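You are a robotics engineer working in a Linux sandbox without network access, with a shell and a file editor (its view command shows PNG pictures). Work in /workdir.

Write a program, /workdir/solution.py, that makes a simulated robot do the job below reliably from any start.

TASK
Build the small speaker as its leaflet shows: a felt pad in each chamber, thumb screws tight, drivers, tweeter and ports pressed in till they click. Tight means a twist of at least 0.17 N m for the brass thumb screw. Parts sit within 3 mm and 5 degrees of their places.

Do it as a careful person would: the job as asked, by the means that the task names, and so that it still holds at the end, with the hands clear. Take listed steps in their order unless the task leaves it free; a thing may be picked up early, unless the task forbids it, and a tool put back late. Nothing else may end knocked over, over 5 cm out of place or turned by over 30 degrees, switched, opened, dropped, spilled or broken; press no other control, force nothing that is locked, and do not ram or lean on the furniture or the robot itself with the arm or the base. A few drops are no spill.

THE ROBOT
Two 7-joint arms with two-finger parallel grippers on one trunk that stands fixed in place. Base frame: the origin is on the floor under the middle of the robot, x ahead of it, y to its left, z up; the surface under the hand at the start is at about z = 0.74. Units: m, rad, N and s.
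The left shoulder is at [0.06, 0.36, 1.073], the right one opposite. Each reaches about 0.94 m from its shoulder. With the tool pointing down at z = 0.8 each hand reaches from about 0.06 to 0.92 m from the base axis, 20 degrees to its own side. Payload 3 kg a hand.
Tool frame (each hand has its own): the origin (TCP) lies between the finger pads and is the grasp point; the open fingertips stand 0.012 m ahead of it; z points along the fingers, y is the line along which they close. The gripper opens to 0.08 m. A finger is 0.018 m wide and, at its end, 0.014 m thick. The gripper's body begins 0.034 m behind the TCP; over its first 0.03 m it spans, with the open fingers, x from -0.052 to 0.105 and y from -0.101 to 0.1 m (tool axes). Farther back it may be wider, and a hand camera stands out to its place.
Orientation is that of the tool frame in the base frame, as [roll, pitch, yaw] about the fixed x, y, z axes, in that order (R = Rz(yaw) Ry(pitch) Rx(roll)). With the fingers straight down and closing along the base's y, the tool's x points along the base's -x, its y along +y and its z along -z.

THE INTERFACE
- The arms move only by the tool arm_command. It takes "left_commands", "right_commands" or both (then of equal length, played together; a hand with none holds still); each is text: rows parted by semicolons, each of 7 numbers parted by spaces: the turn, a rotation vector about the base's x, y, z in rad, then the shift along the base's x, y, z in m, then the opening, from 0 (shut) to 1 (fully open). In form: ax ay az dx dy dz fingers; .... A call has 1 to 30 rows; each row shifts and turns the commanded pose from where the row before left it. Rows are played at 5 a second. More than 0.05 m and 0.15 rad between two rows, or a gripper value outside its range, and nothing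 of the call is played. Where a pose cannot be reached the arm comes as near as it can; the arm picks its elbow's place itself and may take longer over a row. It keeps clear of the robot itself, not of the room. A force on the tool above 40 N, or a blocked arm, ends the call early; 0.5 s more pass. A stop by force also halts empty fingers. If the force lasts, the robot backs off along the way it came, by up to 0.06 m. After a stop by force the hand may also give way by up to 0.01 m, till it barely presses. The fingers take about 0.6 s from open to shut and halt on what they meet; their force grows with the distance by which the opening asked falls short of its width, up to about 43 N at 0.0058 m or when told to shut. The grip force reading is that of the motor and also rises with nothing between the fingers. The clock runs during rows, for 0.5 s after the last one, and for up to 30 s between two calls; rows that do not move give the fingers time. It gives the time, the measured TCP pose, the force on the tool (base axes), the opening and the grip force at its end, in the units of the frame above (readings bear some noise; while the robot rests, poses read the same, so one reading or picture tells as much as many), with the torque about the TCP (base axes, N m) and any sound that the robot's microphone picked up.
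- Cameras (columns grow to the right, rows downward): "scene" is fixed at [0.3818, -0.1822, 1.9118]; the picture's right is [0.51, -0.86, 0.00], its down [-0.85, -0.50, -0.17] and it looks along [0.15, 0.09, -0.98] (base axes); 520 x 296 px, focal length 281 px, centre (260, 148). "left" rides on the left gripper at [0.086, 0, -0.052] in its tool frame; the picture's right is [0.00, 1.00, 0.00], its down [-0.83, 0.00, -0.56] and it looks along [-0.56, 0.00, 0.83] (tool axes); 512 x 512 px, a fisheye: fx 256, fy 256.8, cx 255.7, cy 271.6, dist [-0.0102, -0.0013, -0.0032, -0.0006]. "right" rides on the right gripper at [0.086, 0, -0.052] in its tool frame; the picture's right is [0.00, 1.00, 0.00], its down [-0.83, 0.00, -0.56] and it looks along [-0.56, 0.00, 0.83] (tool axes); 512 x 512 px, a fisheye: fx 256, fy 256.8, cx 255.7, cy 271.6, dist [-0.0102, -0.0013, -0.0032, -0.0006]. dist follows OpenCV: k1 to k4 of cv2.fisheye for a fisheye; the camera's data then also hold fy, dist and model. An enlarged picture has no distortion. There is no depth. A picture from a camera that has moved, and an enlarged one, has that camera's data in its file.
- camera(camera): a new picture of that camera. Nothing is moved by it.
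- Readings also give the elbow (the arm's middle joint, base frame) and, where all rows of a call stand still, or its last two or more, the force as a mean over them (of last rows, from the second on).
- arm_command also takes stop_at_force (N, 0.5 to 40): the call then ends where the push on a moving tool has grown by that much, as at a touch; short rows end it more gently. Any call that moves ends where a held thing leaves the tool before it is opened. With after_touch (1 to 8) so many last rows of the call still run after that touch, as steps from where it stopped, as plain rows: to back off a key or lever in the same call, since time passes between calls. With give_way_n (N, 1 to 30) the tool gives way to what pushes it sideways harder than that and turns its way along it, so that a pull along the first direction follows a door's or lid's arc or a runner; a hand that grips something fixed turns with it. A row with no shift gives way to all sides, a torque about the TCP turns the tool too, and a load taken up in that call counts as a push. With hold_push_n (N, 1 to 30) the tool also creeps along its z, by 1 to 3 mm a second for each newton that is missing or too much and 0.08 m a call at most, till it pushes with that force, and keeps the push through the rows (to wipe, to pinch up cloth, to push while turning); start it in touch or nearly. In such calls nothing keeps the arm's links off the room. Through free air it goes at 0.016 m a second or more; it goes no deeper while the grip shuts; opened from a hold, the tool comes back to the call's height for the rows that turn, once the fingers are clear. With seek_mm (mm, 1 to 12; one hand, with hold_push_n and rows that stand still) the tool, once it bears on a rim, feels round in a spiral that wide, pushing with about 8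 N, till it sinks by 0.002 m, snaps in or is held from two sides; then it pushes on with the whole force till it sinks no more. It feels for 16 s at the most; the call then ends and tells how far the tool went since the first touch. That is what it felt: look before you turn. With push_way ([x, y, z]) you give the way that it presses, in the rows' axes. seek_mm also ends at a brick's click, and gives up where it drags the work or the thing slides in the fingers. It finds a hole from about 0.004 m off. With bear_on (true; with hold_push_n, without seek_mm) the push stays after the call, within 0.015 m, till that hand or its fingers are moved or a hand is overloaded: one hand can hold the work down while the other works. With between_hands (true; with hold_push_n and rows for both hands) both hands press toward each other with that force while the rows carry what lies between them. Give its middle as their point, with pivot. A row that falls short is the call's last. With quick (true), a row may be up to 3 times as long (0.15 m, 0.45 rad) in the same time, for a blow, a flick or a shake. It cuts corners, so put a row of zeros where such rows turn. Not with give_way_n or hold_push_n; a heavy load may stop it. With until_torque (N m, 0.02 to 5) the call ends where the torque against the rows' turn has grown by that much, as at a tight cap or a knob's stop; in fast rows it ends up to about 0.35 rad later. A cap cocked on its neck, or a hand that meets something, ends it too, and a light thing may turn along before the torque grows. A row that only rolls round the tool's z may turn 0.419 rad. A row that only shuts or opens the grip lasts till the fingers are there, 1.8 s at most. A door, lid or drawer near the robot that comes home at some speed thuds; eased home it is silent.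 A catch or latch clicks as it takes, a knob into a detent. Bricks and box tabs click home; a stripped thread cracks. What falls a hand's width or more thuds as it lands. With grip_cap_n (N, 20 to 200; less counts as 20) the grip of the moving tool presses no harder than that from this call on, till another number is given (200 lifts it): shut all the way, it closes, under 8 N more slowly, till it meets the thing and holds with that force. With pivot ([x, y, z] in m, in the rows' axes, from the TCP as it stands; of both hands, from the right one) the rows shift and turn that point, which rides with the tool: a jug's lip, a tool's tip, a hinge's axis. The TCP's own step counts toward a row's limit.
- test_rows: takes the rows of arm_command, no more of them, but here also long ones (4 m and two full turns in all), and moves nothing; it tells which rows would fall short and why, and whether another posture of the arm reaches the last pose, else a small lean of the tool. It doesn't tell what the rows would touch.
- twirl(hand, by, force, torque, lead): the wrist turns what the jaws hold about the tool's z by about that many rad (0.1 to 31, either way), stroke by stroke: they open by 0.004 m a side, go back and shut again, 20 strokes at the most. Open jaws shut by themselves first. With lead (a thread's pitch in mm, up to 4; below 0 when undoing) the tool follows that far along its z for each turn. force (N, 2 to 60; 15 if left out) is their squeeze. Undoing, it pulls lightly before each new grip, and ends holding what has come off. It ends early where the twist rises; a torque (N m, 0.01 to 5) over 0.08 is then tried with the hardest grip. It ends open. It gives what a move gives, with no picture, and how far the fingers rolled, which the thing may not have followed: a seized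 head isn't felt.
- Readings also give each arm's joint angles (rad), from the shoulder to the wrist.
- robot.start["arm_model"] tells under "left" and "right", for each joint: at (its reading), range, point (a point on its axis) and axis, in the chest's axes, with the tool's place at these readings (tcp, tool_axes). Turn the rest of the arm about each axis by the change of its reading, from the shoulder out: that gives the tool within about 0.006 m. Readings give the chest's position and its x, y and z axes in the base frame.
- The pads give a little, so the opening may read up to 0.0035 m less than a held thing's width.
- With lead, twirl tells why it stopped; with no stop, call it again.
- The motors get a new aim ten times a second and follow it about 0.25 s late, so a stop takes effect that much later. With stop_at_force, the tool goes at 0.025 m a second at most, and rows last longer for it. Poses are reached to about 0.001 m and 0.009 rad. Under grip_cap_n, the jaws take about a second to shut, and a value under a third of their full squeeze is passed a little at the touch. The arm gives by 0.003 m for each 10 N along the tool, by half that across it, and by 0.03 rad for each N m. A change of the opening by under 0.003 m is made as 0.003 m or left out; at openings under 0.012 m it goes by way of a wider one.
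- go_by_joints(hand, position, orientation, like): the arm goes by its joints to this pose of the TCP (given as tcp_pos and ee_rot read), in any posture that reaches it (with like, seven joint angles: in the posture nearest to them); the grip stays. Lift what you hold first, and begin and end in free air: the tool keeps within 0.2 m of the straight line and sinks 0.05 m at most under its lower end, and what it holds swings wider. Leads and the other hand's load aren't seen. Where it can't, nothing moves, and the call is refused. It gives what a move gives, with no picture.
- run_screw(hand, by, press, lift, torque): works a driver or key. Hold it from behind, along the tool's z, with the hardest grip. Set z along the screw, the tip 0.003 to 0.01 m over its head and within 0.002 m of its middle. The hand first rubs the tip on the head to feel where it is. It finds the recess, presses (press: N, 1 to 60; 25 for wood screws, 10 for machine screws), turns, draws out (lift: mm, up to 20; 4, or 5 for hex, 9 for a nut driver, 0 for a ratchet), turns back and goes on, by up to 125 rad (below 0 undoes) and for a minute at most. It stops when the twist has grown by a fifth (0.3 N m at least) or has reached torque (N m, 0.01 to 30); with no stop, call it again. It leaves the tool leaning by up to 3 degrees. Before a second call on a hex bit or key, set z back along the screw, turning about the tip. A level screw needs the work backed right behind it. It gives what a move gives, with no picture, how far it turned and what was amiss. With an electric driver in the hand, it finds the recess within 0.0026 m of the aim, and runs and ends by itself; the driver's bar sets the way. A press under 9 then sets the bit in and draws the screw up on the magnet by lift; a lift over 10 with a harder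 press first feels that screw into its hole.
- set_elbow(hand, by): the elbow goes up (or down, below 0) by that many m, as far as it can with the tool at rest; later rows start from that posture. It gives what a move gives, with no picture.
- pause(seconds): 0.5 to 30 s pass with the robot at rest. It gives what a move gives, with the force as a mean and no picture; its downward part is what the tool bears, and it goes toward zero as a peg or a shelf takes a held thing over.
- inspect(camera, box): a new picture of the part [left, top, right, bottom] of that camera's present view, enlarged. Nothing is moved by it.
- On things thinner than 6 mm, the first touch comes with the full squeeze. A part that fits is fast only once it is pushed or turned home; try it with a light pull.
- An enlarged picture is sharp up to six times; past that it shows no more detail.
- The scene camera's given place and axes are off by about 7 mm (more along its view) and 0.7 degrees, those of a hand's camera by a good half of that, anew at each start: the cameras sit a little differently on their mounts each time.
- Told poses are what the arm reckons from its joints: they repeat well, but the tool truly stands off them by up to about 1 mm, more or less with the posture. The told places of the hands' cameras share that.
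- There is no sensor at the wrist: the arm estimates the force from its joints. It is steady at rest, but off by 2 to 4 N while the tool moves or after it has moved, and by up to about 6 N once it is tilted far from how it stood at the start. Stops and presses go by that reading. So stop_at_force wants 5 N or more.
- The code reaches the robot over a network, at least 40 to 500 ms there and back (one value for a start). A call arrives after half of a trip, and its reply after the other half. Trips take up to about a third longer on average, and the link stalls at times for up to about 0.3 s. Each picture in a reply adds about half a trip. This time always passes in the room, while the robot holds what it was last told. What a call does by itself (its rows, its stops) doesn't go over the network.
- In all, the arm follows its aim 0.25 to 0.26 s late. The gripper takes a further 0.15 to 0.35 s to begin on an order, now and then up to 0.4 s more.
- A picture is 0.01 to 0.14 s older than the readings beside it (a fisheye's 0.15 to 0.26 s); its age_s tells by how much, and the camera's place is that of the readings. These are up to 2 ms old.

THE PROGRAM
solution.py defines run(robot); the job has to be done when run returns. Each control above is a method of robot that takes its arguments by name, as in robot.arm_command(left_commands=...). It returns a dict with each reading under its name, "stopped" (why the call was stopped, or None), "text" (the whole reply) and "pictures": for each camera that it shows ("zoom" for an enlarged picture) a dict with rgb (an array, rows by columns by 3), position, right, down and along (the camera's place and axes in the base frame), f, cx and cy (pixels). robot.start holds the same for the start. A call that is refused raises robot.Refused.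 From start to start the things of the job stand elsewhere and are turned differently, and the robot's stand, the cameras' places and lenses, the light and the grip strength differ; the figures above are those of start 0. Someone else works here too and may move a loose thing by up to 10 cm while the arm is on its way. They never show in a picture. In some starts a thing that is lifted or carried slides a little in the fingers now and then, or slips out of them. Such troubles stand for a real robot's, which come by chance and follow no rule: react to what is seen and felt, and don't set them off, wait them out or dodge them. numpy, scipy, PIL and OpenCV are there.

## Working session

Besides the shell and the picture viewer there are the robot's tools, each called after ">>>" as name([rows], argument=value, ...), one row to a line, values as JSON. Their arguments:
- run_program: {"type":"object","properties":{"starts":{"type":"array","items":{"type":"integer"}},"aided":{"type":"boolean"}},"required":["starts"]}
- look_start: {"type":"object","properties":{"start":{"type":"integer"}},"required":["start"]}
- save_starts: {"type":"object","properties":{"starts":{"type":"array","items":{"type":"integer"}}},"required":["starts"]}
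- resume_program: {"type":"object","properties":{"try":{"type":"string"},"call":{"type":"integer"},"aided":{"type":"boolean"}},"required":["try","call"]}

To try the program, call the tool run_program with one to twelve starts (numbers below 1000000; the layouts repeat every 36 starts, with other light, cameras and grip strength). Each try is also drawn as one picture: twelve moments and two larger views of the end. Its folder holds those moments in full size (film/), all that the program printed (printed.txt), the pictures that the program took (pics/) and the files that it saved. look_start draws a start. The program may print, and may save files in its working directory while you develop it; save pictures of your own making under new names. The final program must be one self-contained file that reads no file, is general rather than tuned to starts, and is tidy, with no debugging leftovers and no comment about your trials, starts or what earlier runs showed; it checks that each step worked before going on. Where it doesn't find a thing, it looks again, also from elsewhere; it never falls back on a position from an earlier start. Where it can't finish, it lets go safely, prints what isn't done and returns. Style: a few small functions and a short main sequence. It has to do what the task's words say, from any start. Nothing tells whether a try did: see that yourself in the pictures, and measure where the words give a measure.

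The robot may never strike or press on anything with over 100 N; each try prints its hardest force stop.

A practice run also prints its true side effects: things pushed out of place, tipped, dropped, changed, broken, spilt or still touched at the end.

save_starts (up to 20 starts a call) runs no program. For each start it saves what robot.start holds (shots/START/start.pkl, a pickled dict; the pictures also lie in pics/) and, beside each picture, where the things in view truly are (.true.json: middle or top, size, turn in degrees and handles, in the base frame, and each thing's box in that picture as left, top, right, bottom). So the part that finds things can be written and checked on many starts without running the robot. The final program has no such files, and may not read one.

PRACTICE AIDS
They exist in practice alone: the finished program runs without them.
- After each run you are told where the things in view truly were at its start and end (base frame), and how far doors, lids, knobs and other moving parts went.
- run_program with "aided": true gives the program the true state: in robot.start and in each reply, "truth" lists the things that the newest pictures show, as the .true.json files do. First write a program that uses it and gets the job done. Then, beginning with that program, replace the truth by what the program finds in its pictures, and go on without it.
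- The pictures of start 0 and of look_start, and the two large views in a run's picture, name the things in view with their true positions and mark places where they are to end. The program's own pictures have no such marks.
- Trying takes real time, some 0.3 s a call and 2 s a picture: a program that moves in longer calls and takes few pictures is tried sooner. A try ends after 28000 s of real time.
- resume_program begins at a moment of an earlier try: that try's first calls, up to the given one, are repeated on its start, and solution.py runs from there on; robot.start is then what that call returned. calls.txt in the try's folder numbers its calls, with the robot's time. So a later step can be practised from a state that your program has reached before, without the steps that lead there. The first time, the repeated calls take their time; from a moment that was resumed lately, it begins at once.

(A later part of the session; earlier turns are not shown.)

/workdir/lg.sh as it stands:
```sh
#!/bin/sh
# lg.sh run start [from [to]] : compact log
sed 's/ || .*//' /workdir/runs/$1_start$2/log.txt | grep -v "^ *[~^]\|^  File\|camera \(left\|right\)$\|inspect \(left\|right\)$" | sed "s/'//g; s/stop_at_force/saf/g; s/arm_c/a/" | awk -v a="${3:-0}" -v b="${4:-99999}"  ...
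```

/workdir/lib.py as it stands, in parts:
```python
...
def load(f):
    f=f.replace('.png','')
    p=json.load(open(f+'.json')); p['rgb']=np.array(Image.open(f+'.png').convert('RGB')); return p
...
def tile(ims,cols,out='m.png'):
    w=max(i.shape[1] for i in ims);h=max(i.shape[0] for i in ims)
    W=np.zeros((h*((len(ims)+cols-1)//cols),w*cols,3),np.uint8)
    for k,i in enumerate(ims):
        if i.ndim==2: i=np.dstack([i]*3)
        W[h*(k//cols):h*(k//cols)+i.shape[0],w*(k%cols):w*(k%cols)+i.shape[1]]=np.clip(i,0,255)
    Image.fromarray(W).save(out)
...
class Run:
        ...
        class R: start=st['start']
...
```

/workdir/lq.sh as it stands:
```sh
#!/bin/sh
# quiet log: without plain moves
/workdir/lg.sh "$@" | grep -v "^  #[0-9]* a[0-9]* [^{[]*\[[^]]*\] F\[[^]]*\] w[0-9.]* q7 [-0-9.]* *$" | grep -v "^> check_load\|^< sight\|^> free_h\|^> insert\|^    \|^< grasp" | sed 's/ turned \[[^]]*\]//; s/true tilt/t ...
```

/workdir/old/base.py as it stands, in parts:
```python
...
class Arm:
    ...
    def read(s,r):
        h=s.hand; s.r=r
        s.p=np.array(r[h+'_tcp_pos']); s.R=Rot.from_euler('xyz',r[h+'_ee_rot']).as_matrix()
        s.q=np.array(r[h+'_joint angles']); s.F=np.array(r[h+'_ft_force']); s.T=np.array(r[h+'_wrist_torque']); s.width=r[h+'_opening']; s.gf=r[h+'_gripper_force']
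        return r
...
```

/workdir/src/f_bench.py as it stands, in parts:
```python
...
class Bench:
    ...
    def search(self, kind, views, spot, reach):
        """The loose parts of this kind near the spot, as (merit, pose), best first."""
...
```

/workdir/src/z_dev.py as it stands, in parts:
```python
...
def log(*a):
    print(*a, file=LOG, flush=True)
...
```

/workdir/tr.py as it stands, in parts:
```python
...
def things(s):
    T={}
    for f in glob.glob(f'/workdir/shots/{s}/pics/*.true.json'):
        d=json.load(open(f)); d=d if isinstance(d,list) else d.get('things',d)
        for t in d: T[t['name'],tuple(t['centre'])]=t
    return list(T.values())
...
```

```bash
cd /workdir; for s in 0 1 2 4 6 7 9 13; do echo -n "s$s: "; python3 - <<E
import re,collections
L=open('runs/021_start$s/log.txt').read().split('\n')
c=collections.Counter()
for l in L:
    m=re.match(r'< (\w+) (\d+)s',l)
    if m: c[m[1]]+=int(m[2])
n=sum(1 for l in L if re.match(r'  #\d+ (camera|inspect)',l)); k=sum(1 for l in L if re.match(r'  #\d+ ',l))
t=[m[1] for l in L if (m:=re.search(r' t([\d.]+) ',l)) and l.startswith('  #')][-1]
print('calls',k,'pics',n,'t',t,dict(c))
E
done; ls -la --time-style=full-iso runs/021_start6/pics | sed -n '4p;100p;200p;300p;400p' ; ls -la --time-style=full-iso runs/021_start*/log.txt; cat tr.py t37.py; nproc; free -m
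```

```text
s0: calls 316 pics 116 t 899.1 {'calibrate': 10, 'learn_bench': 53, 'search': 132, 'locate': 38, 'plan': 3, 'grasp': 0, 'sight': 0, 'check_load': 0, 'finished': 2}
s1: calls 219 pics 81 t 604.3 {'calibrate': 10, 'learn_bench': 57, 'search': 83, 'locate': 99, 'plan': 1, 'grasp': 0, 'sight': 8, 'check_load': 0, 'finished': 4}
s2: calls 151 pics 57 t 456.5 {'calibrate': 9, 'learn_bench': 58, 'search': 57, 'locate': 68, 'plan': 3, 'grasp': 0, 'sight': 0, 'check_load': 1, 'finished': 1}
s4: calls 203 pics 74 t 534.4 {'calibrate': 8, 'learn_bench': 54, 'search': 63, 'locate': 77, 'plan': 3, 'grasp': 0, 'sight': 0, 'check_load': 0, 'finished': 3}
s6: calls 1265 pics 339 t 3608.9 {'calibrate': 10, 'learn_bench': 52, 'search': 183, 'locate': 253, 'plan': 19, 'grasp': 0, 'sight': 6, 'check_load': 3, 'finished': 4}
s7: calls 221 pics 80 t 617.0 {'calibrate': 10, 'learn_bench': 54, 'search': 65, 'locate': 40, 'plan': 1, 'grasp': 0, 'sight': 0, 'check_load': 1, 'finished': 2}
s9: calls 267 pics 91 t 754.0 {'calibrate': 9, 'learn_bench': 54, 'search': 105, 'locate': 44, 'plan': 5, 'grasp': 0, 'sight': 0, 'check_load': 1, 'finished': 3}
s13: calls 986 pics 265 t 3119.6 {'calibrate': 8, 'learn_bench': 55, 'search': 163, 'locate': 219, 'plan': 17, 'grasp': 0, 'sight': 26, 'check_load': 2, 'finished': 5}
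-rw-r--r-- 1 agent agent    275 1970-01-01 00:00:00.000000000 +0000 000_left.json
-rw-r--r-- 1 agent agent    193 1970-01-01 00:00:00.000000000 +0000 1050_zoom.json
-rw-r--r-- 1 agent agent    275 1970-01-01 00:00:00.000000000 +0000 1208_right.json
-rw-r--r-- 1 agent agent    195 1970-01-01 00:00:00.000000000 +0000 176_zoom.json
-rw-r--r-- 1 agent agent    278 1970-01-01 00:00:00.000000000 +0000 396_right.json
-rw-r--r-- 1 agent agent  49786 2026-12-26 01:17:57.684390094 +0000 runs/021_start0/log.txt
-rw-r--r-- 1 agent agent  38660 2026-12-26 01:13:21.256402508 +0000 runs/021_start1/log.txt
-rw-r--r-- 1 agent agent 190865 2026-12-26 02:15:45.768330366 +0000 runs/021_start13/log.txt
-rw-r--r-- 1 agent agent  26361 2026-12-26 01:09:34.504412691 +0000 runs/021_start2/log.txt
-rw-r--r-- 1 agent agent  35802 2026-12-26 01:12:20.640405230 +0000 runs/021_start4/log.txt
-rw-r--r-- 1 agent agent 277443 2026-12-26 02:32:30.662778100 +0000 runs/021_start6/log.txt
-rw-r--r-- 1 agent agent  36862 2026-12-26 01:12:26.368404973 +0000 runs/021_start7/log.txt
-rw-r--r-- 1 agent agent  44438 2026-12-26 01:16:25.784394221 +0000 runs/021_start9/log.txt
import glob,json,numpy as np
def things(s):
    T={}
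    for f in glob.glob(f'/workdir/shots/{s}/pics/*.true.json'):
        d=json.load(open(f)); d=d if isinstance(d,list) else d.get('things',d)
        for t in d: T[t['name'],tuple(t['centre'])]=t
    return list(T.values())
if __name__=='__main__':
  for s in range(18):
    T=things(s); out=[]
    for t in T:
        if any(k in t['name'] for k in('thumb screw','port tube','cone driver','tweeter','felt','small baffle')):
            c=np.array(t['centre']); r=min(np.hypot(c[0]-.06,c[1]-y) for y in(.36,-.36))
            if r>0.77: out.append(f"{t['name'].split()[-1] if 'felt' not in t['name'] else 'felt'} r{r:.3f} {c[:2]}")
    print(s,[(t['name'][:9],t['centre'][:2]) for t in T if t['name'] in('small baffle','speaker leaflet')],'; '.join(out))
  print(sorted({t['name'] for s in range(18) for t in things(s)}))
from lib import *
def why(b,kind,T,seats):
    out=[]
    for arm in b.arms:
        fin=list(islice(picks(b,arm,T,[g for g in kind.grips if g.final],0.004),5)); oth=list(islice(picks(b,arm,T,[g for g in kind.grips if not g.final],0.004),6))
        out.append((len(fin),len(oth)))
    return out
if __name__=='__main__':
  r=Run(19,5); b=r.at(60); seats=LEAFLET_STEPS[3][1]
  for p,yaw in (((0.79,-0.138),-63),((0.843,-0.222),18),((0.384,-0.373),111),((0.645,-0.333),-83)):
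    T=level(*p,0.751,np.radians(yaw+180))@frame(turn=Y*PI/2)@frame(-SCREW.middle); keep=b.clutter.copy()
    b.clutter[np.linalg.norm(MAP[...,:2]-p,axis=2)<SCREW.size+0.012]=False
    arm,g,ps=plan(b,SCREW,T,seats); print(p,why(b,SCREW,T,seats),arm.side,g.width,ps is not None); b.clutter=keep
  R=b.relief(0); tile([cv2.resize(((R-0.74)*1500).clip(0,255)[::-1,::-1].T[::-1,::-1][::-1].T.T.copy(),None,fx=1,fy=1)],1)
2
               total        used        free      shared  buff/cache   available
Mem:            3984         321        3721          13         131        3663
Swap:              0           0           0
```

```bash
cd /workdir; head -30 runs/021_start6/calls.txt | cut -c1-160; tail -3 runs/021_start6/calls.txt | cut -c1-200; ls runs/021_start6 | head -50 | tr '\n' ' '; du -sh runs; df -h . | tail -1
```

```text
1 5.7 s arm_command
2 8.9 s arm_command
3 9.3 s camera
4 13.3 s arm_command
5 13.7 s camera
6 17.5 s arm_command
7 17.8 s camera
8 21.8 s arm_command
9 22.2 s camera
10 26.4 s arm_command
11 30.0 s arm_command
12 30.3 s camera
13 34.4 s arm_command
14 34.7 s camera
15 38.5 s arm_command
16 38.9 s camera
17 42.9 s arm_command
18 43.3 s camera
19 55.4 s arm_command
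20 55.8 s camera
21 60.5 s arm_command
22 61.0 s camera
23 67.9 s arm_command
24 70.9 s arm_command
25 71.3 s camera
26 81.4 s arm_command
27 83.5 s arm_command
28 88.2 s arm_command
29 88.6 s camera
30 93.2 s arm_command
1261 3605.6 s arm_command
1262 3607.4 s arm_command
1263 3608.9 s arm_command
calls.txt film film.png log.txt pics printed.txt solution.py state_100.pkl state_1054.pkl state_1110.pkl state_115.pkl state_1167.pkl state_1218.pkl state_1265.pkl state_138.pkl state_164.pkl state_193.pkl state_217.pkl state_294.pkl state_323.pkl state_33.pkl state_364.pkl state_388.pkl state_432.pkl state_481.pkl state_536.pkl state_565.pkl state_581.pkl state_59.pkl state_606.pkl state_629.pkl state_656.pkl state_685.pkl state_705.pkl state_718.pkl state_811.pkl state_841.pkl state_85.pkl state_880.pkl state_943.pkl state_999.pkl truths.pkl 2.3G	runs
/dev/vda        252G  3.8G   78G   5% /
```

```bash
cd /workdir; python3 tr.py | cut -c1-330; python3 - <<'E'
from tr import *
for t in things(12): print(t['name'], t['centre'], t.get('size'), t.get('yaw'), t.get('tilt')) if t['centre'][1]<0.5 else 0
E
```

```text
0 [('small baf', [0.801, -0.023])] felt r0.871 [0.931 0.337]; baffle r0.814 [ 0.801 -0.023]; tweeter r0.839 [ 0.899 -0.336]
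1 [('small baf', [0.848, 0.047])] felt r0.793 [0.853 0.384]; felt r0.811 [0.866 0.266]; baffle r0.848 [0.848 0.047]; tube r0.819 [ 0.877 -0.416]
2 [('small baf', [0.705, 0.047])] tube r0.780 [ 0.831 -0.243]
3 [('small baf', [0.754, 0.03])] tube r0.815 [ 0.862 -0.214]
4 [('small baf', [0.75, 0.04])] felt r0.836 [0.895 0.315]
5 [('small baf', [0.728, 0.076])] screw r0.795 [ 0.843 -0.222]
6 [('small baf', [0.75, 0.04])] felt r0.809 [0.869 0.345]; tube r0.798 [ 0.848 -0.231]
7 [('small baf', [0.75, 0.04])] felt r0.834 [0.894 0.338]
8 [('small baf', [0.747, 0.0])] baffle r0.776 [0.747 0.   ]; screw r0.823 [ 0.882 -0.328]
9 [('small baf', [0.802, 0.069])] felt r0.853 [0.913 0.358]; baffle r0.797 [0.802 0.069]; screw r0.831 [ 0.891 -0.369]; screw r0.806 [ 0.83  -0.123]; driver r0.835 [ 0.887 -0.246]
10 [('small baf', [0.741, -0.083])] felt r0.859 [0.908 0.222]; screw r0.799 [ 0.857 -0.413]
11 [('small baf', [0.73, 0.04])] tube r0.868 [ 0.917 -0.223]
12 [('small baf', [0.749, -0.001])] baffle r0.777 [ 0.749 -0.001]; tweeter r0.796 [ 0.856 -0.355]; tube r0.888 [ 0.938 -0.225]
13 [('small baf', [0.754, -0.009])] felt r0.789 [0.849 0.359]; baffle r0.778 [ 0.754 -0.009]; screw r0.787 [ 0.846 -0.396]; tube r0.805 [ 0.86  -0.273]
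14 [('small baf', [0.75, 0.04])] screw r0.792 [ 0.839 -0.218]
15 [('small baf', [0.75, 0.04])] screw r0.820 [ 0.877 -0.285]
16 [('small baf', [0.755, -0.003])] baffle r0.781 [ 0.755 -0.003]
17 [('small baf', [0.728, 0.048])] tube r0.799 [ 0.854 -0.267]
['brass thumb screw', 'cone driver', 'dome tweeter', 'felt pad', 'port tube', 'small baffle', 'small speaker cabinet', 'window brace']
small speaker cabinet [0.589, 0.039, 0.79] [0.32, 0.14, 0.1] -90.0 0
window brace [0.539, 0.319, 0.787] [0.103, 0.009, 0.076] -89.0 0
window brace [0.591, 0.32, 0.787] [0.103, 0.009, 0.076] -89.0 0
felt pad [0.39, 0.27, 0.75] [0.054, 0.054, 0.02] -46.0 0
felt pad [0.781, 0.372, 0.75] [0.054, 0.054, 0.02] -97.0 0
felt pad [0.677, 0.284, 0.75] [0.054, 0.054, 0.02] 49.0 0
small baffle [0.749, -0.001, 0.768] [0.304, 0.124, 0.012] -86.0 0
brass thumb screw [0.563, -0.246, 0.751] [0.022, 0.022, 0.032] -53.0 90
brass thumb screw [0.548, -0.449, 0.751] [0.022, 0.022, 0.032] -33.0 90
brass thumb screw [0.42, -0.126, 0.751] [0.022, 0.022, 0.032] 107.0 90
brass thumb screw [0.42, -0.322, 0.751] [0.022, 0.022, 0.032] 99.0 90
cone driver [0.447, -0.03, 0.762] [0.06, 0.06, 0.045] 123.0 0
cone driver [0.327, -0.226, 0.762] [0.06, 0.06, 0.045] 126.0 0
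dome tweeter [0.856, -0.355, 0.753] [0.046, 0.046, 0.027] 155.0 0
port tube [0.938, -0.225, 0.755] [0.034, 0.034, 0.051] 105.0 83
port tube [0.472, -0.399, 0.755] [0.034, 0.034, 0.051] -146.0 83
```

```bash
cd /workdir; W=210 ./lg.sh 021 4 122 140
```

```text
  #122 a2 t349.8 L p[0.4076,0.0017,0.7572] F[-1.1,0.0,5.6] w0.0367 q7 0.981  
< grasp 0s held [ 0.0006  0.0005 -0.0028] z [ 0.     0.001 -1.   ]
  #123 a2 t350.9 L p[0.4072,0.002,0.7853] F[0.7,-0.7,0.3] w0.0367 q7 0.956  
> insert 
  #124 a14 t354.5 L p[0.5939,0.0721,0.8767] F[-0.6,-0.5,1.2] w0.0367 q7 0.597  
  fit sight cabinet merit 0.92 moved [-0.9  1.3  0.4] turned [-0.   0.   0.4] [err [-2.3 -0.4  0.4] true tilt 0 yaw -88.0]
< sight 0s True [0.5928 0.0737 0.8404] yaw 91.9 tilt 0 [err [-2.3 -0.4  0.4] true tilt 0 yaw -88.0]
> check_load 
< check_load 0s True held [ 0.0006  0.0005 -0.0028] z [ 0.     0.001 -1.   ] [err [ 0.3 -0.5  0.5] true tilt 1 yaw 173.0]
  #126 a2 t356.2 L p[0.5931,0.0728,0.8609] F[0.2,-0.5,-0.1] w0.0367 q7 0.611  
  #127 a11 t359.1 L p[0.5937,0.073,0.8339] F[-0.4,0.3,1.4] w0.0367 q7 0.62 {saf: 8} 
  #128 a2 t364.9 L p[0.5937,0.0732,0.8341] F[0.3,0.3,2.3] w0.0452 q7 0.62  
> finished [ 0.     0.    -0.071]
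  #129 a8 t367.3 L p[0.5784,0.0735,0.9338] F[0.5,0.1,-12.2] w0.0452 q7 0.559  
  #130 a2 t368.4 L p[0.5786,0.0735,0.9377] F[0.3,-1.2,-11.7] w0.0452 q7 0.565  
  #132 a10 t371.7 L p[0.6893,0.1433,0.9376] F[-0.6,-0.9,-10.6] w0.0452 q7 0.393  
  #134 a11 t375.2 L p[0.6888,0.0033,0.9378] F[0.3,0.6,-11.2] w0.0452 q7 0.588  
> free_hands 
  #136 a3 t377.0 L p[0.689,0.0039,0.9875] F[0.0,0.1,-12.0] w0.0452 q7 0.579  
< finished 1s False
> fetch ===== felt pad (2 to go) after call 136
  #137 a10 t379.9 L p[0.5796,0.0738,0.974] F[-1.0,0.0,-11.7] w0.0456 q7 0.552  
  #139 a10 t383.3 L p[0.6892,0.1438,0.9742] F[0.0,-1.4,-11.6] w0.0456 q7 0.379  
```

```bash
cd /workdir; for d in runs/01[2-9]_start* runs/02*_start*; do [ -f $d/log.txt ] || continue; g=$(grep -c "^< grasp" $d/log.txt); python3 - $d $g <<'E'
import sys,re
L=open(sys.argv[1]+'/log.txt').read().split('\n'); out=[]; last=''
for l in L:
    if re.match(r'  #\d+ .* p\[',l): last=l
    if l.startswith('!!') and ('slipped' in l or 'shifted' in l):
        m=re.search(r'#(\d+) .* p\[([^]]*)\]',last); p=[round(float(x),2) for x in m[2].split(',')]
        out.append(f"{l.split(': the ')[1].split()[0]}{'~' if 'shifted' in l else ''}#{m[1]}{p}".replace(' ',''))
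if out: print(sys.argv[1][5:],'grasps',sys.argv[2],' '.join(out))
E
done; grep -c "F\[[^]]*,-1[0-9]\.[0-9]\]" runs/02*/log.txt | tr '\n' ' '
```

```text
015_start10 grasps 5 felt~#246[0.45,0.01,0.88]
015_start12 grasps 11 brace#89[0.45,-0.23,0.84] felt#260[0.68,0.28,0.79]
017_start10 grasps 13 baffle#69[0.53,0.01,1.09] baffle#124[0.53,0.01,1.09]
018_start10 grasps 4 thumb~#96[0.66,-0.18,0.86] thumb~#118[0.42,-0.26,0.86]
018_start12 grasps 4 thumb~#118[0.44,-0.26,0.85] thumb#120[0.42,-0.24,0.82]
019_start10 grasps 10 thumb#93[0.45,-0.19,0.83]
019_start12 grasps 13 thumb#109[0.46,-0.22,0.86]
021_start13 grasps 36 thumb#426[0.44,0.28,0.82] thumb#468[0.45,-0.04,0.87] thumb#503[0.44,-0.02,0.86] port~#788[0.79,-0.28,0.82] port#789[0.42,-0.28,0.79]
021_start2 grasps 2 brace#76[0.48,0.05,0.93]
021_start6 grasps 42 felt#99[0.73,0.31,0.79] felt#114[0.65,0.24,0.82] thumb#322[0.64,0.2,0.85] driver~#579[0.39,-0.16,0.84] driver#580[0.42,-0.22,0.81] port#840[0.64,0.18,0.81]
runs/020_start12/log.txt:0 runs/020_start3/log.txt:0 runs/020_start5/log.txt:0 runs/020_start8/log.txt:0 runs/021_start0/log.txt:0 runs/021_start1/log.txt:0 runs/021_start13/log.txt:0 runs/021_start2/log.txt:0 runs/021_start4/log.txt:10 runs/021_start6/log.txt:0 runs/021_start7/log.txt:0 runs/021_start9/log.txt:0 
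```

```bash
cd /workdir; cat t40.py; W=200 ./lq.sh 021 2 70 100 | head -30; python3 - <<'E'
from lib import *
r=Run(21,2); print([(k,v[2][0]) for k,v in r.files.items() if 70<k<105])
E
```

```text
from lib import *
import sys
r=Run(int(sys.argv[1]),int(sys.argv[2])); ims=[]
for a in sys.argv[3:]:
    n=min(k for k in r.files if k>=int(a)); p=load(r.files[n][0]); im=cv2.resize(p['rgb'],(400,400),interpolation=cv2.INTER_AREA)
    cv2.putText(im,str(n),(5,20),0,0.7,(255,0,0),2); ims.append(im)
tile(ims,min(len(ims),4))
  #70 a10 t218.2 L p[0.5148,0.3219,0.8192] F[-0.1,0.3,-0.1] w0.029 q7 -1.251 {saf: 8} 
  fit sight cabinet merit 0.97 moved [-0.1  0.4  0. ] [err [ 2.5 -1.2  0. ] tt 0 yaw 161.0]
  fit check_load brace merit 0.41 moved [  2.5   0.6 -20.3] [err [ -8.9 -36.5  -2.6] tt 12 yaw -108.0]
  fit check_load brace merit 0.42 moved [  4.2   5.5 -22.7] [err [ -8.6 -35.6  -4.2] tt 12 yaw -108.0]
< check_load 0s True held [0.0021 0.0021 0.014 ] z [-0.365 -0.018 -0.931] [err [ -8.9 -36.5  -2.6] tt 12 yaw -108.0]
  #76 a4 t227.4 L p[0.4766,0.0456,0.9336] F[0.4,-1.0,-0.6] w0.0 q7 -1.709  [stopped in row 4 (left hand): the held thing left the tool]
!! insert: the brace slipped out
> finished [-0.0385  0.     -0.015 ]
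  fit sight cabinet merit 0.93 moved [-2.7  1.9  0.3] [err [-0.2  0.8  0.3] tt 0 yaw 161.0]
  fit hover brace merit 0.17 moved [ 1.5 -0.4 -0.3] [err [  4.7   0.7 -13.1] tt 90 yaw -12.0]
< finished 1s False
> fetch ===== brace (1 to go) after call 82
< search 7s brace 0.61 [0.472 0.036 0.827] t11 | 0.48 [0.381 0.102 0.926] t0 | 0.41 [0.393 0.053 0.745] t90 | 0.40 [0.322 0.085 0.909] t0 | 0.38 [0.343 0.037 0.925] t0 | 0.36 [0.351 0.093 0.83 ] t90
< locate 9s [0.4723 0.0361 0.8272] yaw 78.0 tilt 11 [err [  4.   -0.9 -10.1] tt 90 yaw -12.0]
< plan 1s right final True w 0.009 lean 11 cam -102
  fit pick brace merit 0.04 moved [-4.6 -4.5  0.1] [err [ -0.5  -5.5 -10. ] tt 90 yaw -12.0]
!! fetch: the brace is no longer there
> finished [-0.0385  0.     -0.015 ]
  fit sight cabinet merit 0.93 moved [-0.2 -0.4  0.3] [err [-0.3  0.3  0.3] tt 0 yaw 161.0]
  fit hover brace merit 0.21 moved [ 0.8 -0.3  0.1] [err [  3.7   0.4 -12.5] tt 90 yaw -12.0]
< finished 0s False
> fetch ===== brace (1 to go) after call 97
[(74, 'l'), (75, 'l'), (80, 'r'), (81, 'r'), (85, 'l'), (87, 'l'), (89, 'l'), (92, 'r'), (95, 'r'), (96, 'r'), (100, 'l'), (102, 'l'), (104, 'l')]
```

```bash
cd /workdir; python3 t40.py 21 2 69 75 80 85 87 89 92 95
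```

```text
(no output)
```

View /workdir/m.png

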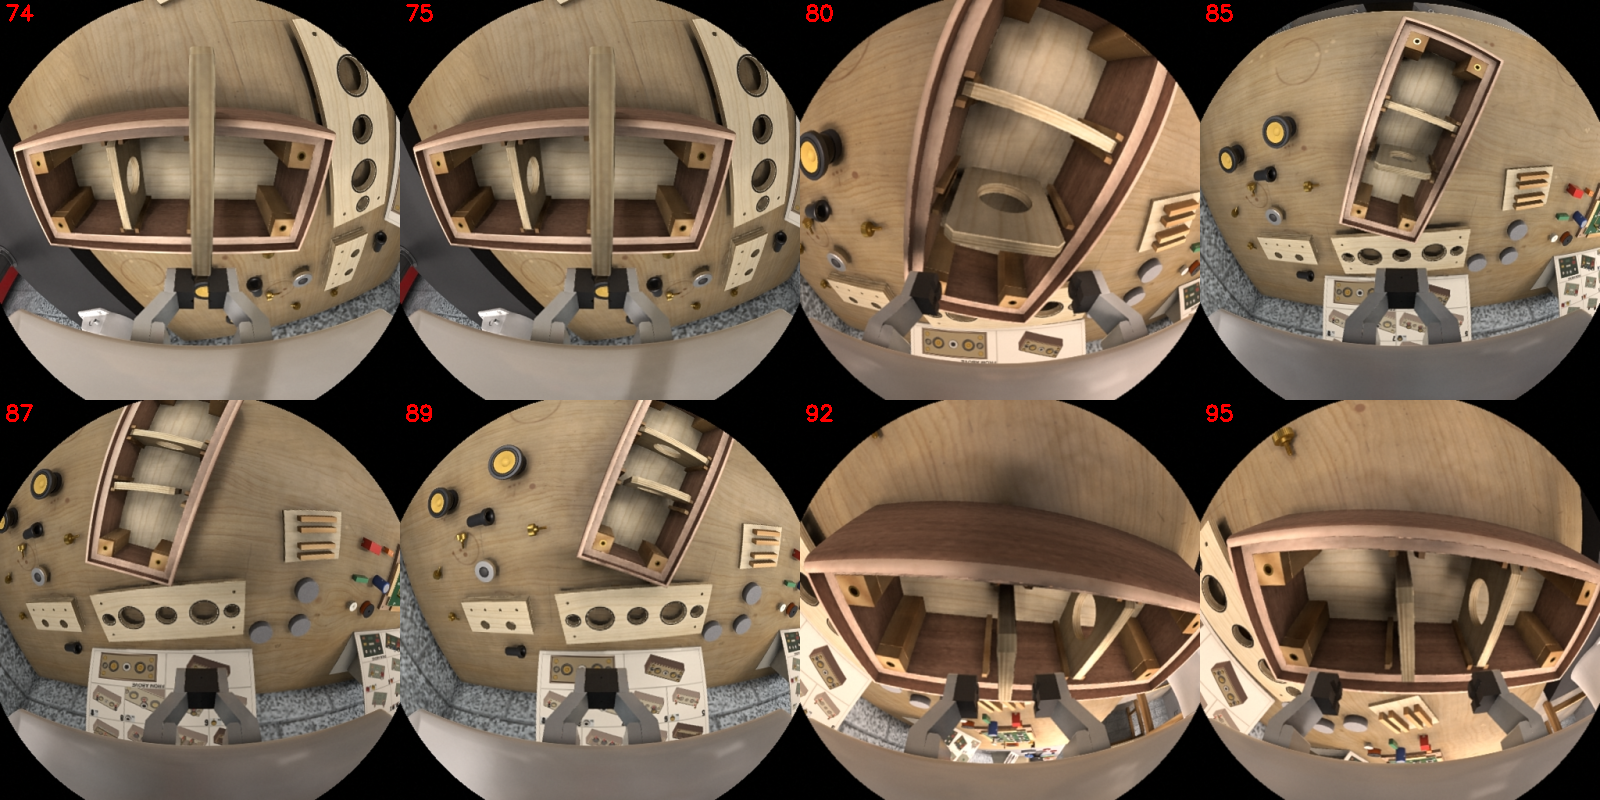

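```bash
cd /workdir; W=220 ./lg.sh 021 2 59 76 | grep -v "^> check"; python3 t40.py 21 2 62 64 66 68
```

```text
  #59 a10 t190.3 L p[0.4046,0.0685,0.8378] F[-1.6,0.3,10.7] w0.0 q7 -1.028 {hold_push_n: 10} 
< finished 0s True
> fetch ===== brace (1 to go) after call 59
  #60 a21 t195.5 L p[0.4985,0.3228,0.935] F[0.1,0.4,0.7] w0.0 q7 0.073  
  #61 a2 t196.5 L p[0.4993,0.3218,0.9378] F[0.1,0.2,0.4] w0.0 q7 0.086  
  #63 a10 t199.8 L p[0.6095,0.3917,0.9379] F[-0.5,-0.6,0.4] w0.0 q7 -0.063  
  #65 a11 t203.3 L p[0.609,0.252,0.9379] F[-0.8,0.9,0.4] w0.0 q7 0.209  
< search 4s brace 0.80 [0.514 0.323 0.825] t0 | 0.46 [0.568 0.318 0.744] t90 | 0.41 [0.543 0.317 0.744] t90 | 0.25 [0.41  0.22  0.825] t0 | 0.24 [0.615 0.326 0.771] t90 | 0.24 [0.536 0.285 0.826] t0
< locate 6s [0.5144 0.3229 0.8245] yaw 99.8 tilt 0 [err [ 2.3 -1.1 -0.5] true tilt 0 yaw -80.0]
< plan 1s left final True w 0.009 lean 0 cam 100
  #67 a16 t214.0 L p[0.5145,0.3224,0.8689] F[0.6,0.4,0.2] w0.029 q7 -1.292  
  fit pick brace merit 0.83 moved [ 0.  -0.4  0.9] turned [ 0.1  0.  -0. ] [err [ 2.3 -1.5  0.4] true tilt 0 yaw -80.0]
  #69 a2 t215.6 L p[0.514,0.3216,0.8445] F[-0.4,0.6,-0.1] w0.029 q7 -1.272  
  #70 a10 t218.2 L p[0.5148,0.3219,0.8192] F[-0.1,0.3,-0.1] w0.029 q7 -1.251 {saf: 8} 
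  #71 a2 t219.6 L p[0.5145,0.3219,0.8192] F[-0.7,0.2,0.1] w0.0087 q7 -1.253  
< grasp 0s held [ 0.0006  0.     -0.0062] z [-0.002  0.001 -1.   ]
  #72 a2 t220.6 L p[0.5155,0.3217,0.8495] F[-0.9,-0.3,-0.7] w0.0087 q7 -1.274  
> insert 
  #73 a17 t224.8 L p[0.4773,0.0416,0.9289] F[-0.4,0.4,1.4] w0.0079 q7 -1.187  
  fit sight cabinet merit 0.97 moved [-0.1  0.4  0. ] turned [ 0. -0. -0.] [err [ 2.5 -1.2  0. ] true tilt 0 yaw 161.0]
< sight 0s True [0.4405 0.0558 0.84  ] yaw 161.1 tilt 0 [err [ 2.5 -1.2  0. ] true tilt 0 yaw 161.0]
  fit check_load brace merit 0.41 moved [  2.5   0.6 -20.3] turned [19.8 -7.9  0. ] [err [ -8.9 -36.5  -2.6] true tilt 12 yaw -108.0]
  fit check_load brace merit 0.42 moved [  4.2   5.5 -22.7] turned [22.8 -8.9  0. ] [err [ -8.6 -35.6  -4.2] true tilt 12 yaw -108.0]
< check_load 0s True held [0.0021 0.0021 0.014 ] z [-0.365 -0.018 -0.931] [err [ -8.9 -36.5  -2.6] true tilt 12 yaw -108.0]
  #76 a4 t227.4 L p[0.4766,0.0456,0.9336] F[0.4,-1.0,-0.6] w0.0 q7 -1.709  [stopped in row 4 (left hand): the held thing left the tool]
!! insert: the brace slipped out
> free_hands 
```

View /workdir/m.png

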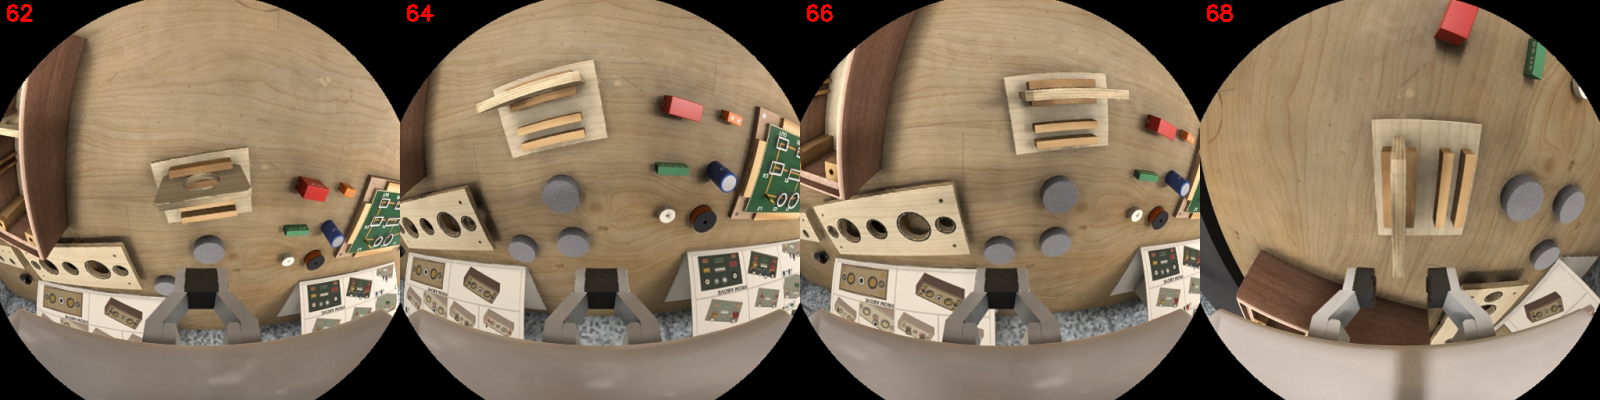

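```bash
cd /workdir; cat > t41.py <<'E'
import glob,re,numpy as np,collections,pickle
rows=collections.defaultdict(list)
for d in sorted(glob.glob('runs/01[5-9]_start*')+glob.glob('runs/02*_start*')):
    try: L=open(d+'/log.txt').read().split('\n')
    except: continue
    fits=[];ctx='';call=0;held=None
    for l in L:
        if m:=re.match(r'  #(\d+) inspect|  #(\d+) camera',l): call=int(m[1] or m[2])
        if l.startswith('> hand_over'): ctx='H'
        if l.startswith('> insert'): ctx='I'
        if l.startswith('> check_load'): fits=[]
        if m:=re.match(r'  fit check_load (.*?) merit ([-\d.]+) moved \[(.*?)\] turned \[(.*?)\] \[err \[(.*?)\] true tilt (\d+)',l):
            fits.append((m[1],float(m[2]),np.linalg.norm(np.array(m[3].split(),float)),np.linalg.norm(np.array(m[4].split(),float)),np.linalg.norm(np.array(m[5].split(),float))))
        if l.startswith('< check_load') and fits:
            m=re.search(r'err \[(.*?)\]',l); e=np.linalg.norm(np.array(m[1].split(),float)) if m else -1
            f=max(fits,key=lambda f:f[1]+0.06*(f is fits[0]))
            rows[f[0],ctx].append((d[5:].replace('_start','/'),call,f[1],f[2],f[3],e,'True' in l))
if __name__=='__main__':
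  for k,v in rows.items():
    good=[r for r in v if r[5]<3.2 and r[3]<5]
    print(k,len(v),'ok merits',sorted(round(r[2],2) for r in good)[:8],'max',max([r[2] for r in good],default=0))
    for r in v:
        if r not in good: print('    ',r[0],r[1],'m %.2f mv %.0f tn %.0f err %.1f %s'%r[2:])
E
python3 t41.py
```

```text
('brace', 'I') 30 ok merits [0.6, 0.65, 0.67, 0.67, 0.69, 0.71, 0.73, 0.73] max 0.85
     015/10 80 m 0.83 mv 5 tn 1 err 6.5 False
     015/12 48 m 0.55 mv 8 tn 10 err 11.1 False
     015/12 55 m 0.74 mv 4 tn 9 err 8.5 False
     015/12 62 m 0.74 mv 4 tn 9 err 14.0 False
     015/12 69 m 0.75 mv 4 tn 15 err 8.2 False
     015/12 127 m 0.75 mv 4 tn 15 err 9.1 False
     015/12 134 m 0.75 mv 4 tn 15 err 6.0 False
     015/12 141 m 0.75 mv 4 tn 15 err 6.7 False
     015/12 148 m 0.75 mv 4 tn 15 err 11.9 False
     015/3 49 m 0.83 mv 6 tn 2 err 1.8 False
     021/13 75 m 0.70 mv 3 tn 1 err 3.4 True
     021/2 75 m 0.41 mv 20 tn 21 err 37.7 True
     021/6 49 m 0.82 mv 5 tn 1 err 3.0 True
     021/6 75 m 0.82 mv 5 tn 1 err 3.4 True
('felt pad', 'I') 4 ok merits [] max 0
     015/10 138 m 0.90 mv 6 tn 5 err 5.5 False
     015/12 196 m 0.93 mv 3 tn 1 err 4.7 False
     015/12 224 m 0.93 mv 3 tn 1 err 4.5 False
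     015/12 313 m 0.93 mv 3 tn 1 err 7.0 False
('baffle', 'I') 89 ok merits [0.84, 0.84, 0.85, 0.85, 0.9, 0.91, 0.91, 0.91] max 1.0
     017/5 102 m 0.91 mv 4 tn 1 err 3.3 False
('thumb screw', 'H') 19 ok merits [-0.03, 0.08, 0.24, 0.31, 0.33, 0.35, 0.38, 0.38] max 0.94
     019/10 199 m 0.95 mv 2 tn 0 err 3.4 True
     019/12 241 m 0.40 mv 9 tn 18 err 0.4 False
     019/12 292 m 0.41 mv 9 tn 19 err 0.9 False
     021/13 292 m 0.43 mv 7 tn 9 err 4.9 False
     021/13 384 m 0.30 mv 11 tn 0 err 1.2 False
     021/13 458 m 0.13 mv 8 tn 0 err 0.9 False
     021/13 543 m 0.00 mv 25 tn 9 err 1.8 False
('thumb screw', 'I') 17 ok merits [0.91, 0.92, 0.92, 0.92, 0.93, 0.93, 0.95, 0.96] max 0.98
     019/12 254 m 0.93 mv 2 tn 0 err 3.3 True
     021/13 556 m 0.98 mv 4 tn 4 err 4.6 True
     021/6 265 m 0.91 mv 4 tn 3 err 3.3 True
     021/6 272 m 0.80 mv 5 tn 27 err 5.8 True
     021/6 279 m 0.89 mv 1 tn 0 err 7.7 True
     021/6 286 m 0.88 mv 2 tn 0 err 9.4 True
     021/6 469 m 0.98 mv 2 tn 1 err 3.8 True
     021/6 525 m 0.97 mv 4 tn 0 err 4.5 True
('driver', 'I') 8 ok merits [0.76, 0.78, 0.78, 0.83, 0.86, 0.86] max 0.86
     021/6 555 m 0.84 mv 1 tn 0 err 3.2 True
     021/6 596 m 0.77 mv 2 tn 0 err 4.5 True
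('tweeter', 'I') 3 ok merits [] max 0
     021/13 686 m 0.83 mv 3 tn 5 err 7.2 True
     021/6 621 m 0.86 mv 3 tn 4 err 6.3 True
     021/6 645 m 0.50 mv 1 tn 0 err 6.3 True
('port', 'H') 15 ok merits [] max 0
     021/13 727 m 0.77 mv 37 tn 28 err 27.4 True
     021/13 812 m 0.76 mv 36 tn 17 err 34.0 True
     021/13 910 m 0.76 mv 34 tn 23 err 29.1 True
     021/13 977 m 0.77 mv 34 tn 21 err 28.5 True
     021/6 673 m 0.75 mv 33 tn 9 err 37.4 True
     021/6 758 m 0.86 mv 8 tn 8 err 4.1 True
     021/6 830 m 0.86 mv 17 tn 19 err 8.2 True
     021/6 856 m 0.96 mv 3 tn 3 err 3.8 True
     021/6 929 m 0.73 mv 31 tn 22 err 25.9 True
     021/6 987 m 0.74 mv 34 tn 1 err 34.8 True
     021/6 1038 m 0.75 mv 31 tn 20 err 25.6 True
     021/6 1098 m 0.75 mv 32 tn 6 err 29.2 True
     021/6 1151 m 0.74 mv 31 tn 14 err 27.8 True
     021/6 1205 m 0.74 mv 31 tn 10 err 35.6 True
     021/6 1258 m 0.75 mv 33 tn 11 err 33.4 True
('port', 'I') 3 ok merits [] max 0
     021/6 771 m 0.79 mv 8 tn 17 err 10.9 True
     021/6 799 m 0.68 mv 4 tn 22 err 20.3 True
     021/6 869 m 0.83 mv 1 tn 1 err 3.7 True
```

```bash
cd /workdir; cat > t42.py <<'E'
from lib import *
import sys
def mont(items,cols=6,sz=260):
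    ims=[];R={}
    for it in items:
        a,b,c=map(int,it.split('/')); r=R.setdefault((a,b),None) or R.__setitem__((a,b),Run(a,b)) or R[a,b]
        p=load(r.files[c][0]); im=cv2.resize(p['rgb'],(sz,sz),interpolation=cv2.INTER_AREA); cv2.putText(im,it,(3,15),0,0.5,(255,0,0),2); ims.append(im)
    tile(ims,cols)
if __name__=='__main__': mont(sys.argv[1:])
E
python3 t42.py 21/13/727 21/13/812 21/6/673 21/6/758 21/6/830 21/6/856 21/6/771 21/6/799 21/6/869 21/13/686 21/6/621 21/6/645 19/12/241 21/13/292 21/13/384 21/13/543 21/6/272 21/6/286
```

```text
(no output)
```

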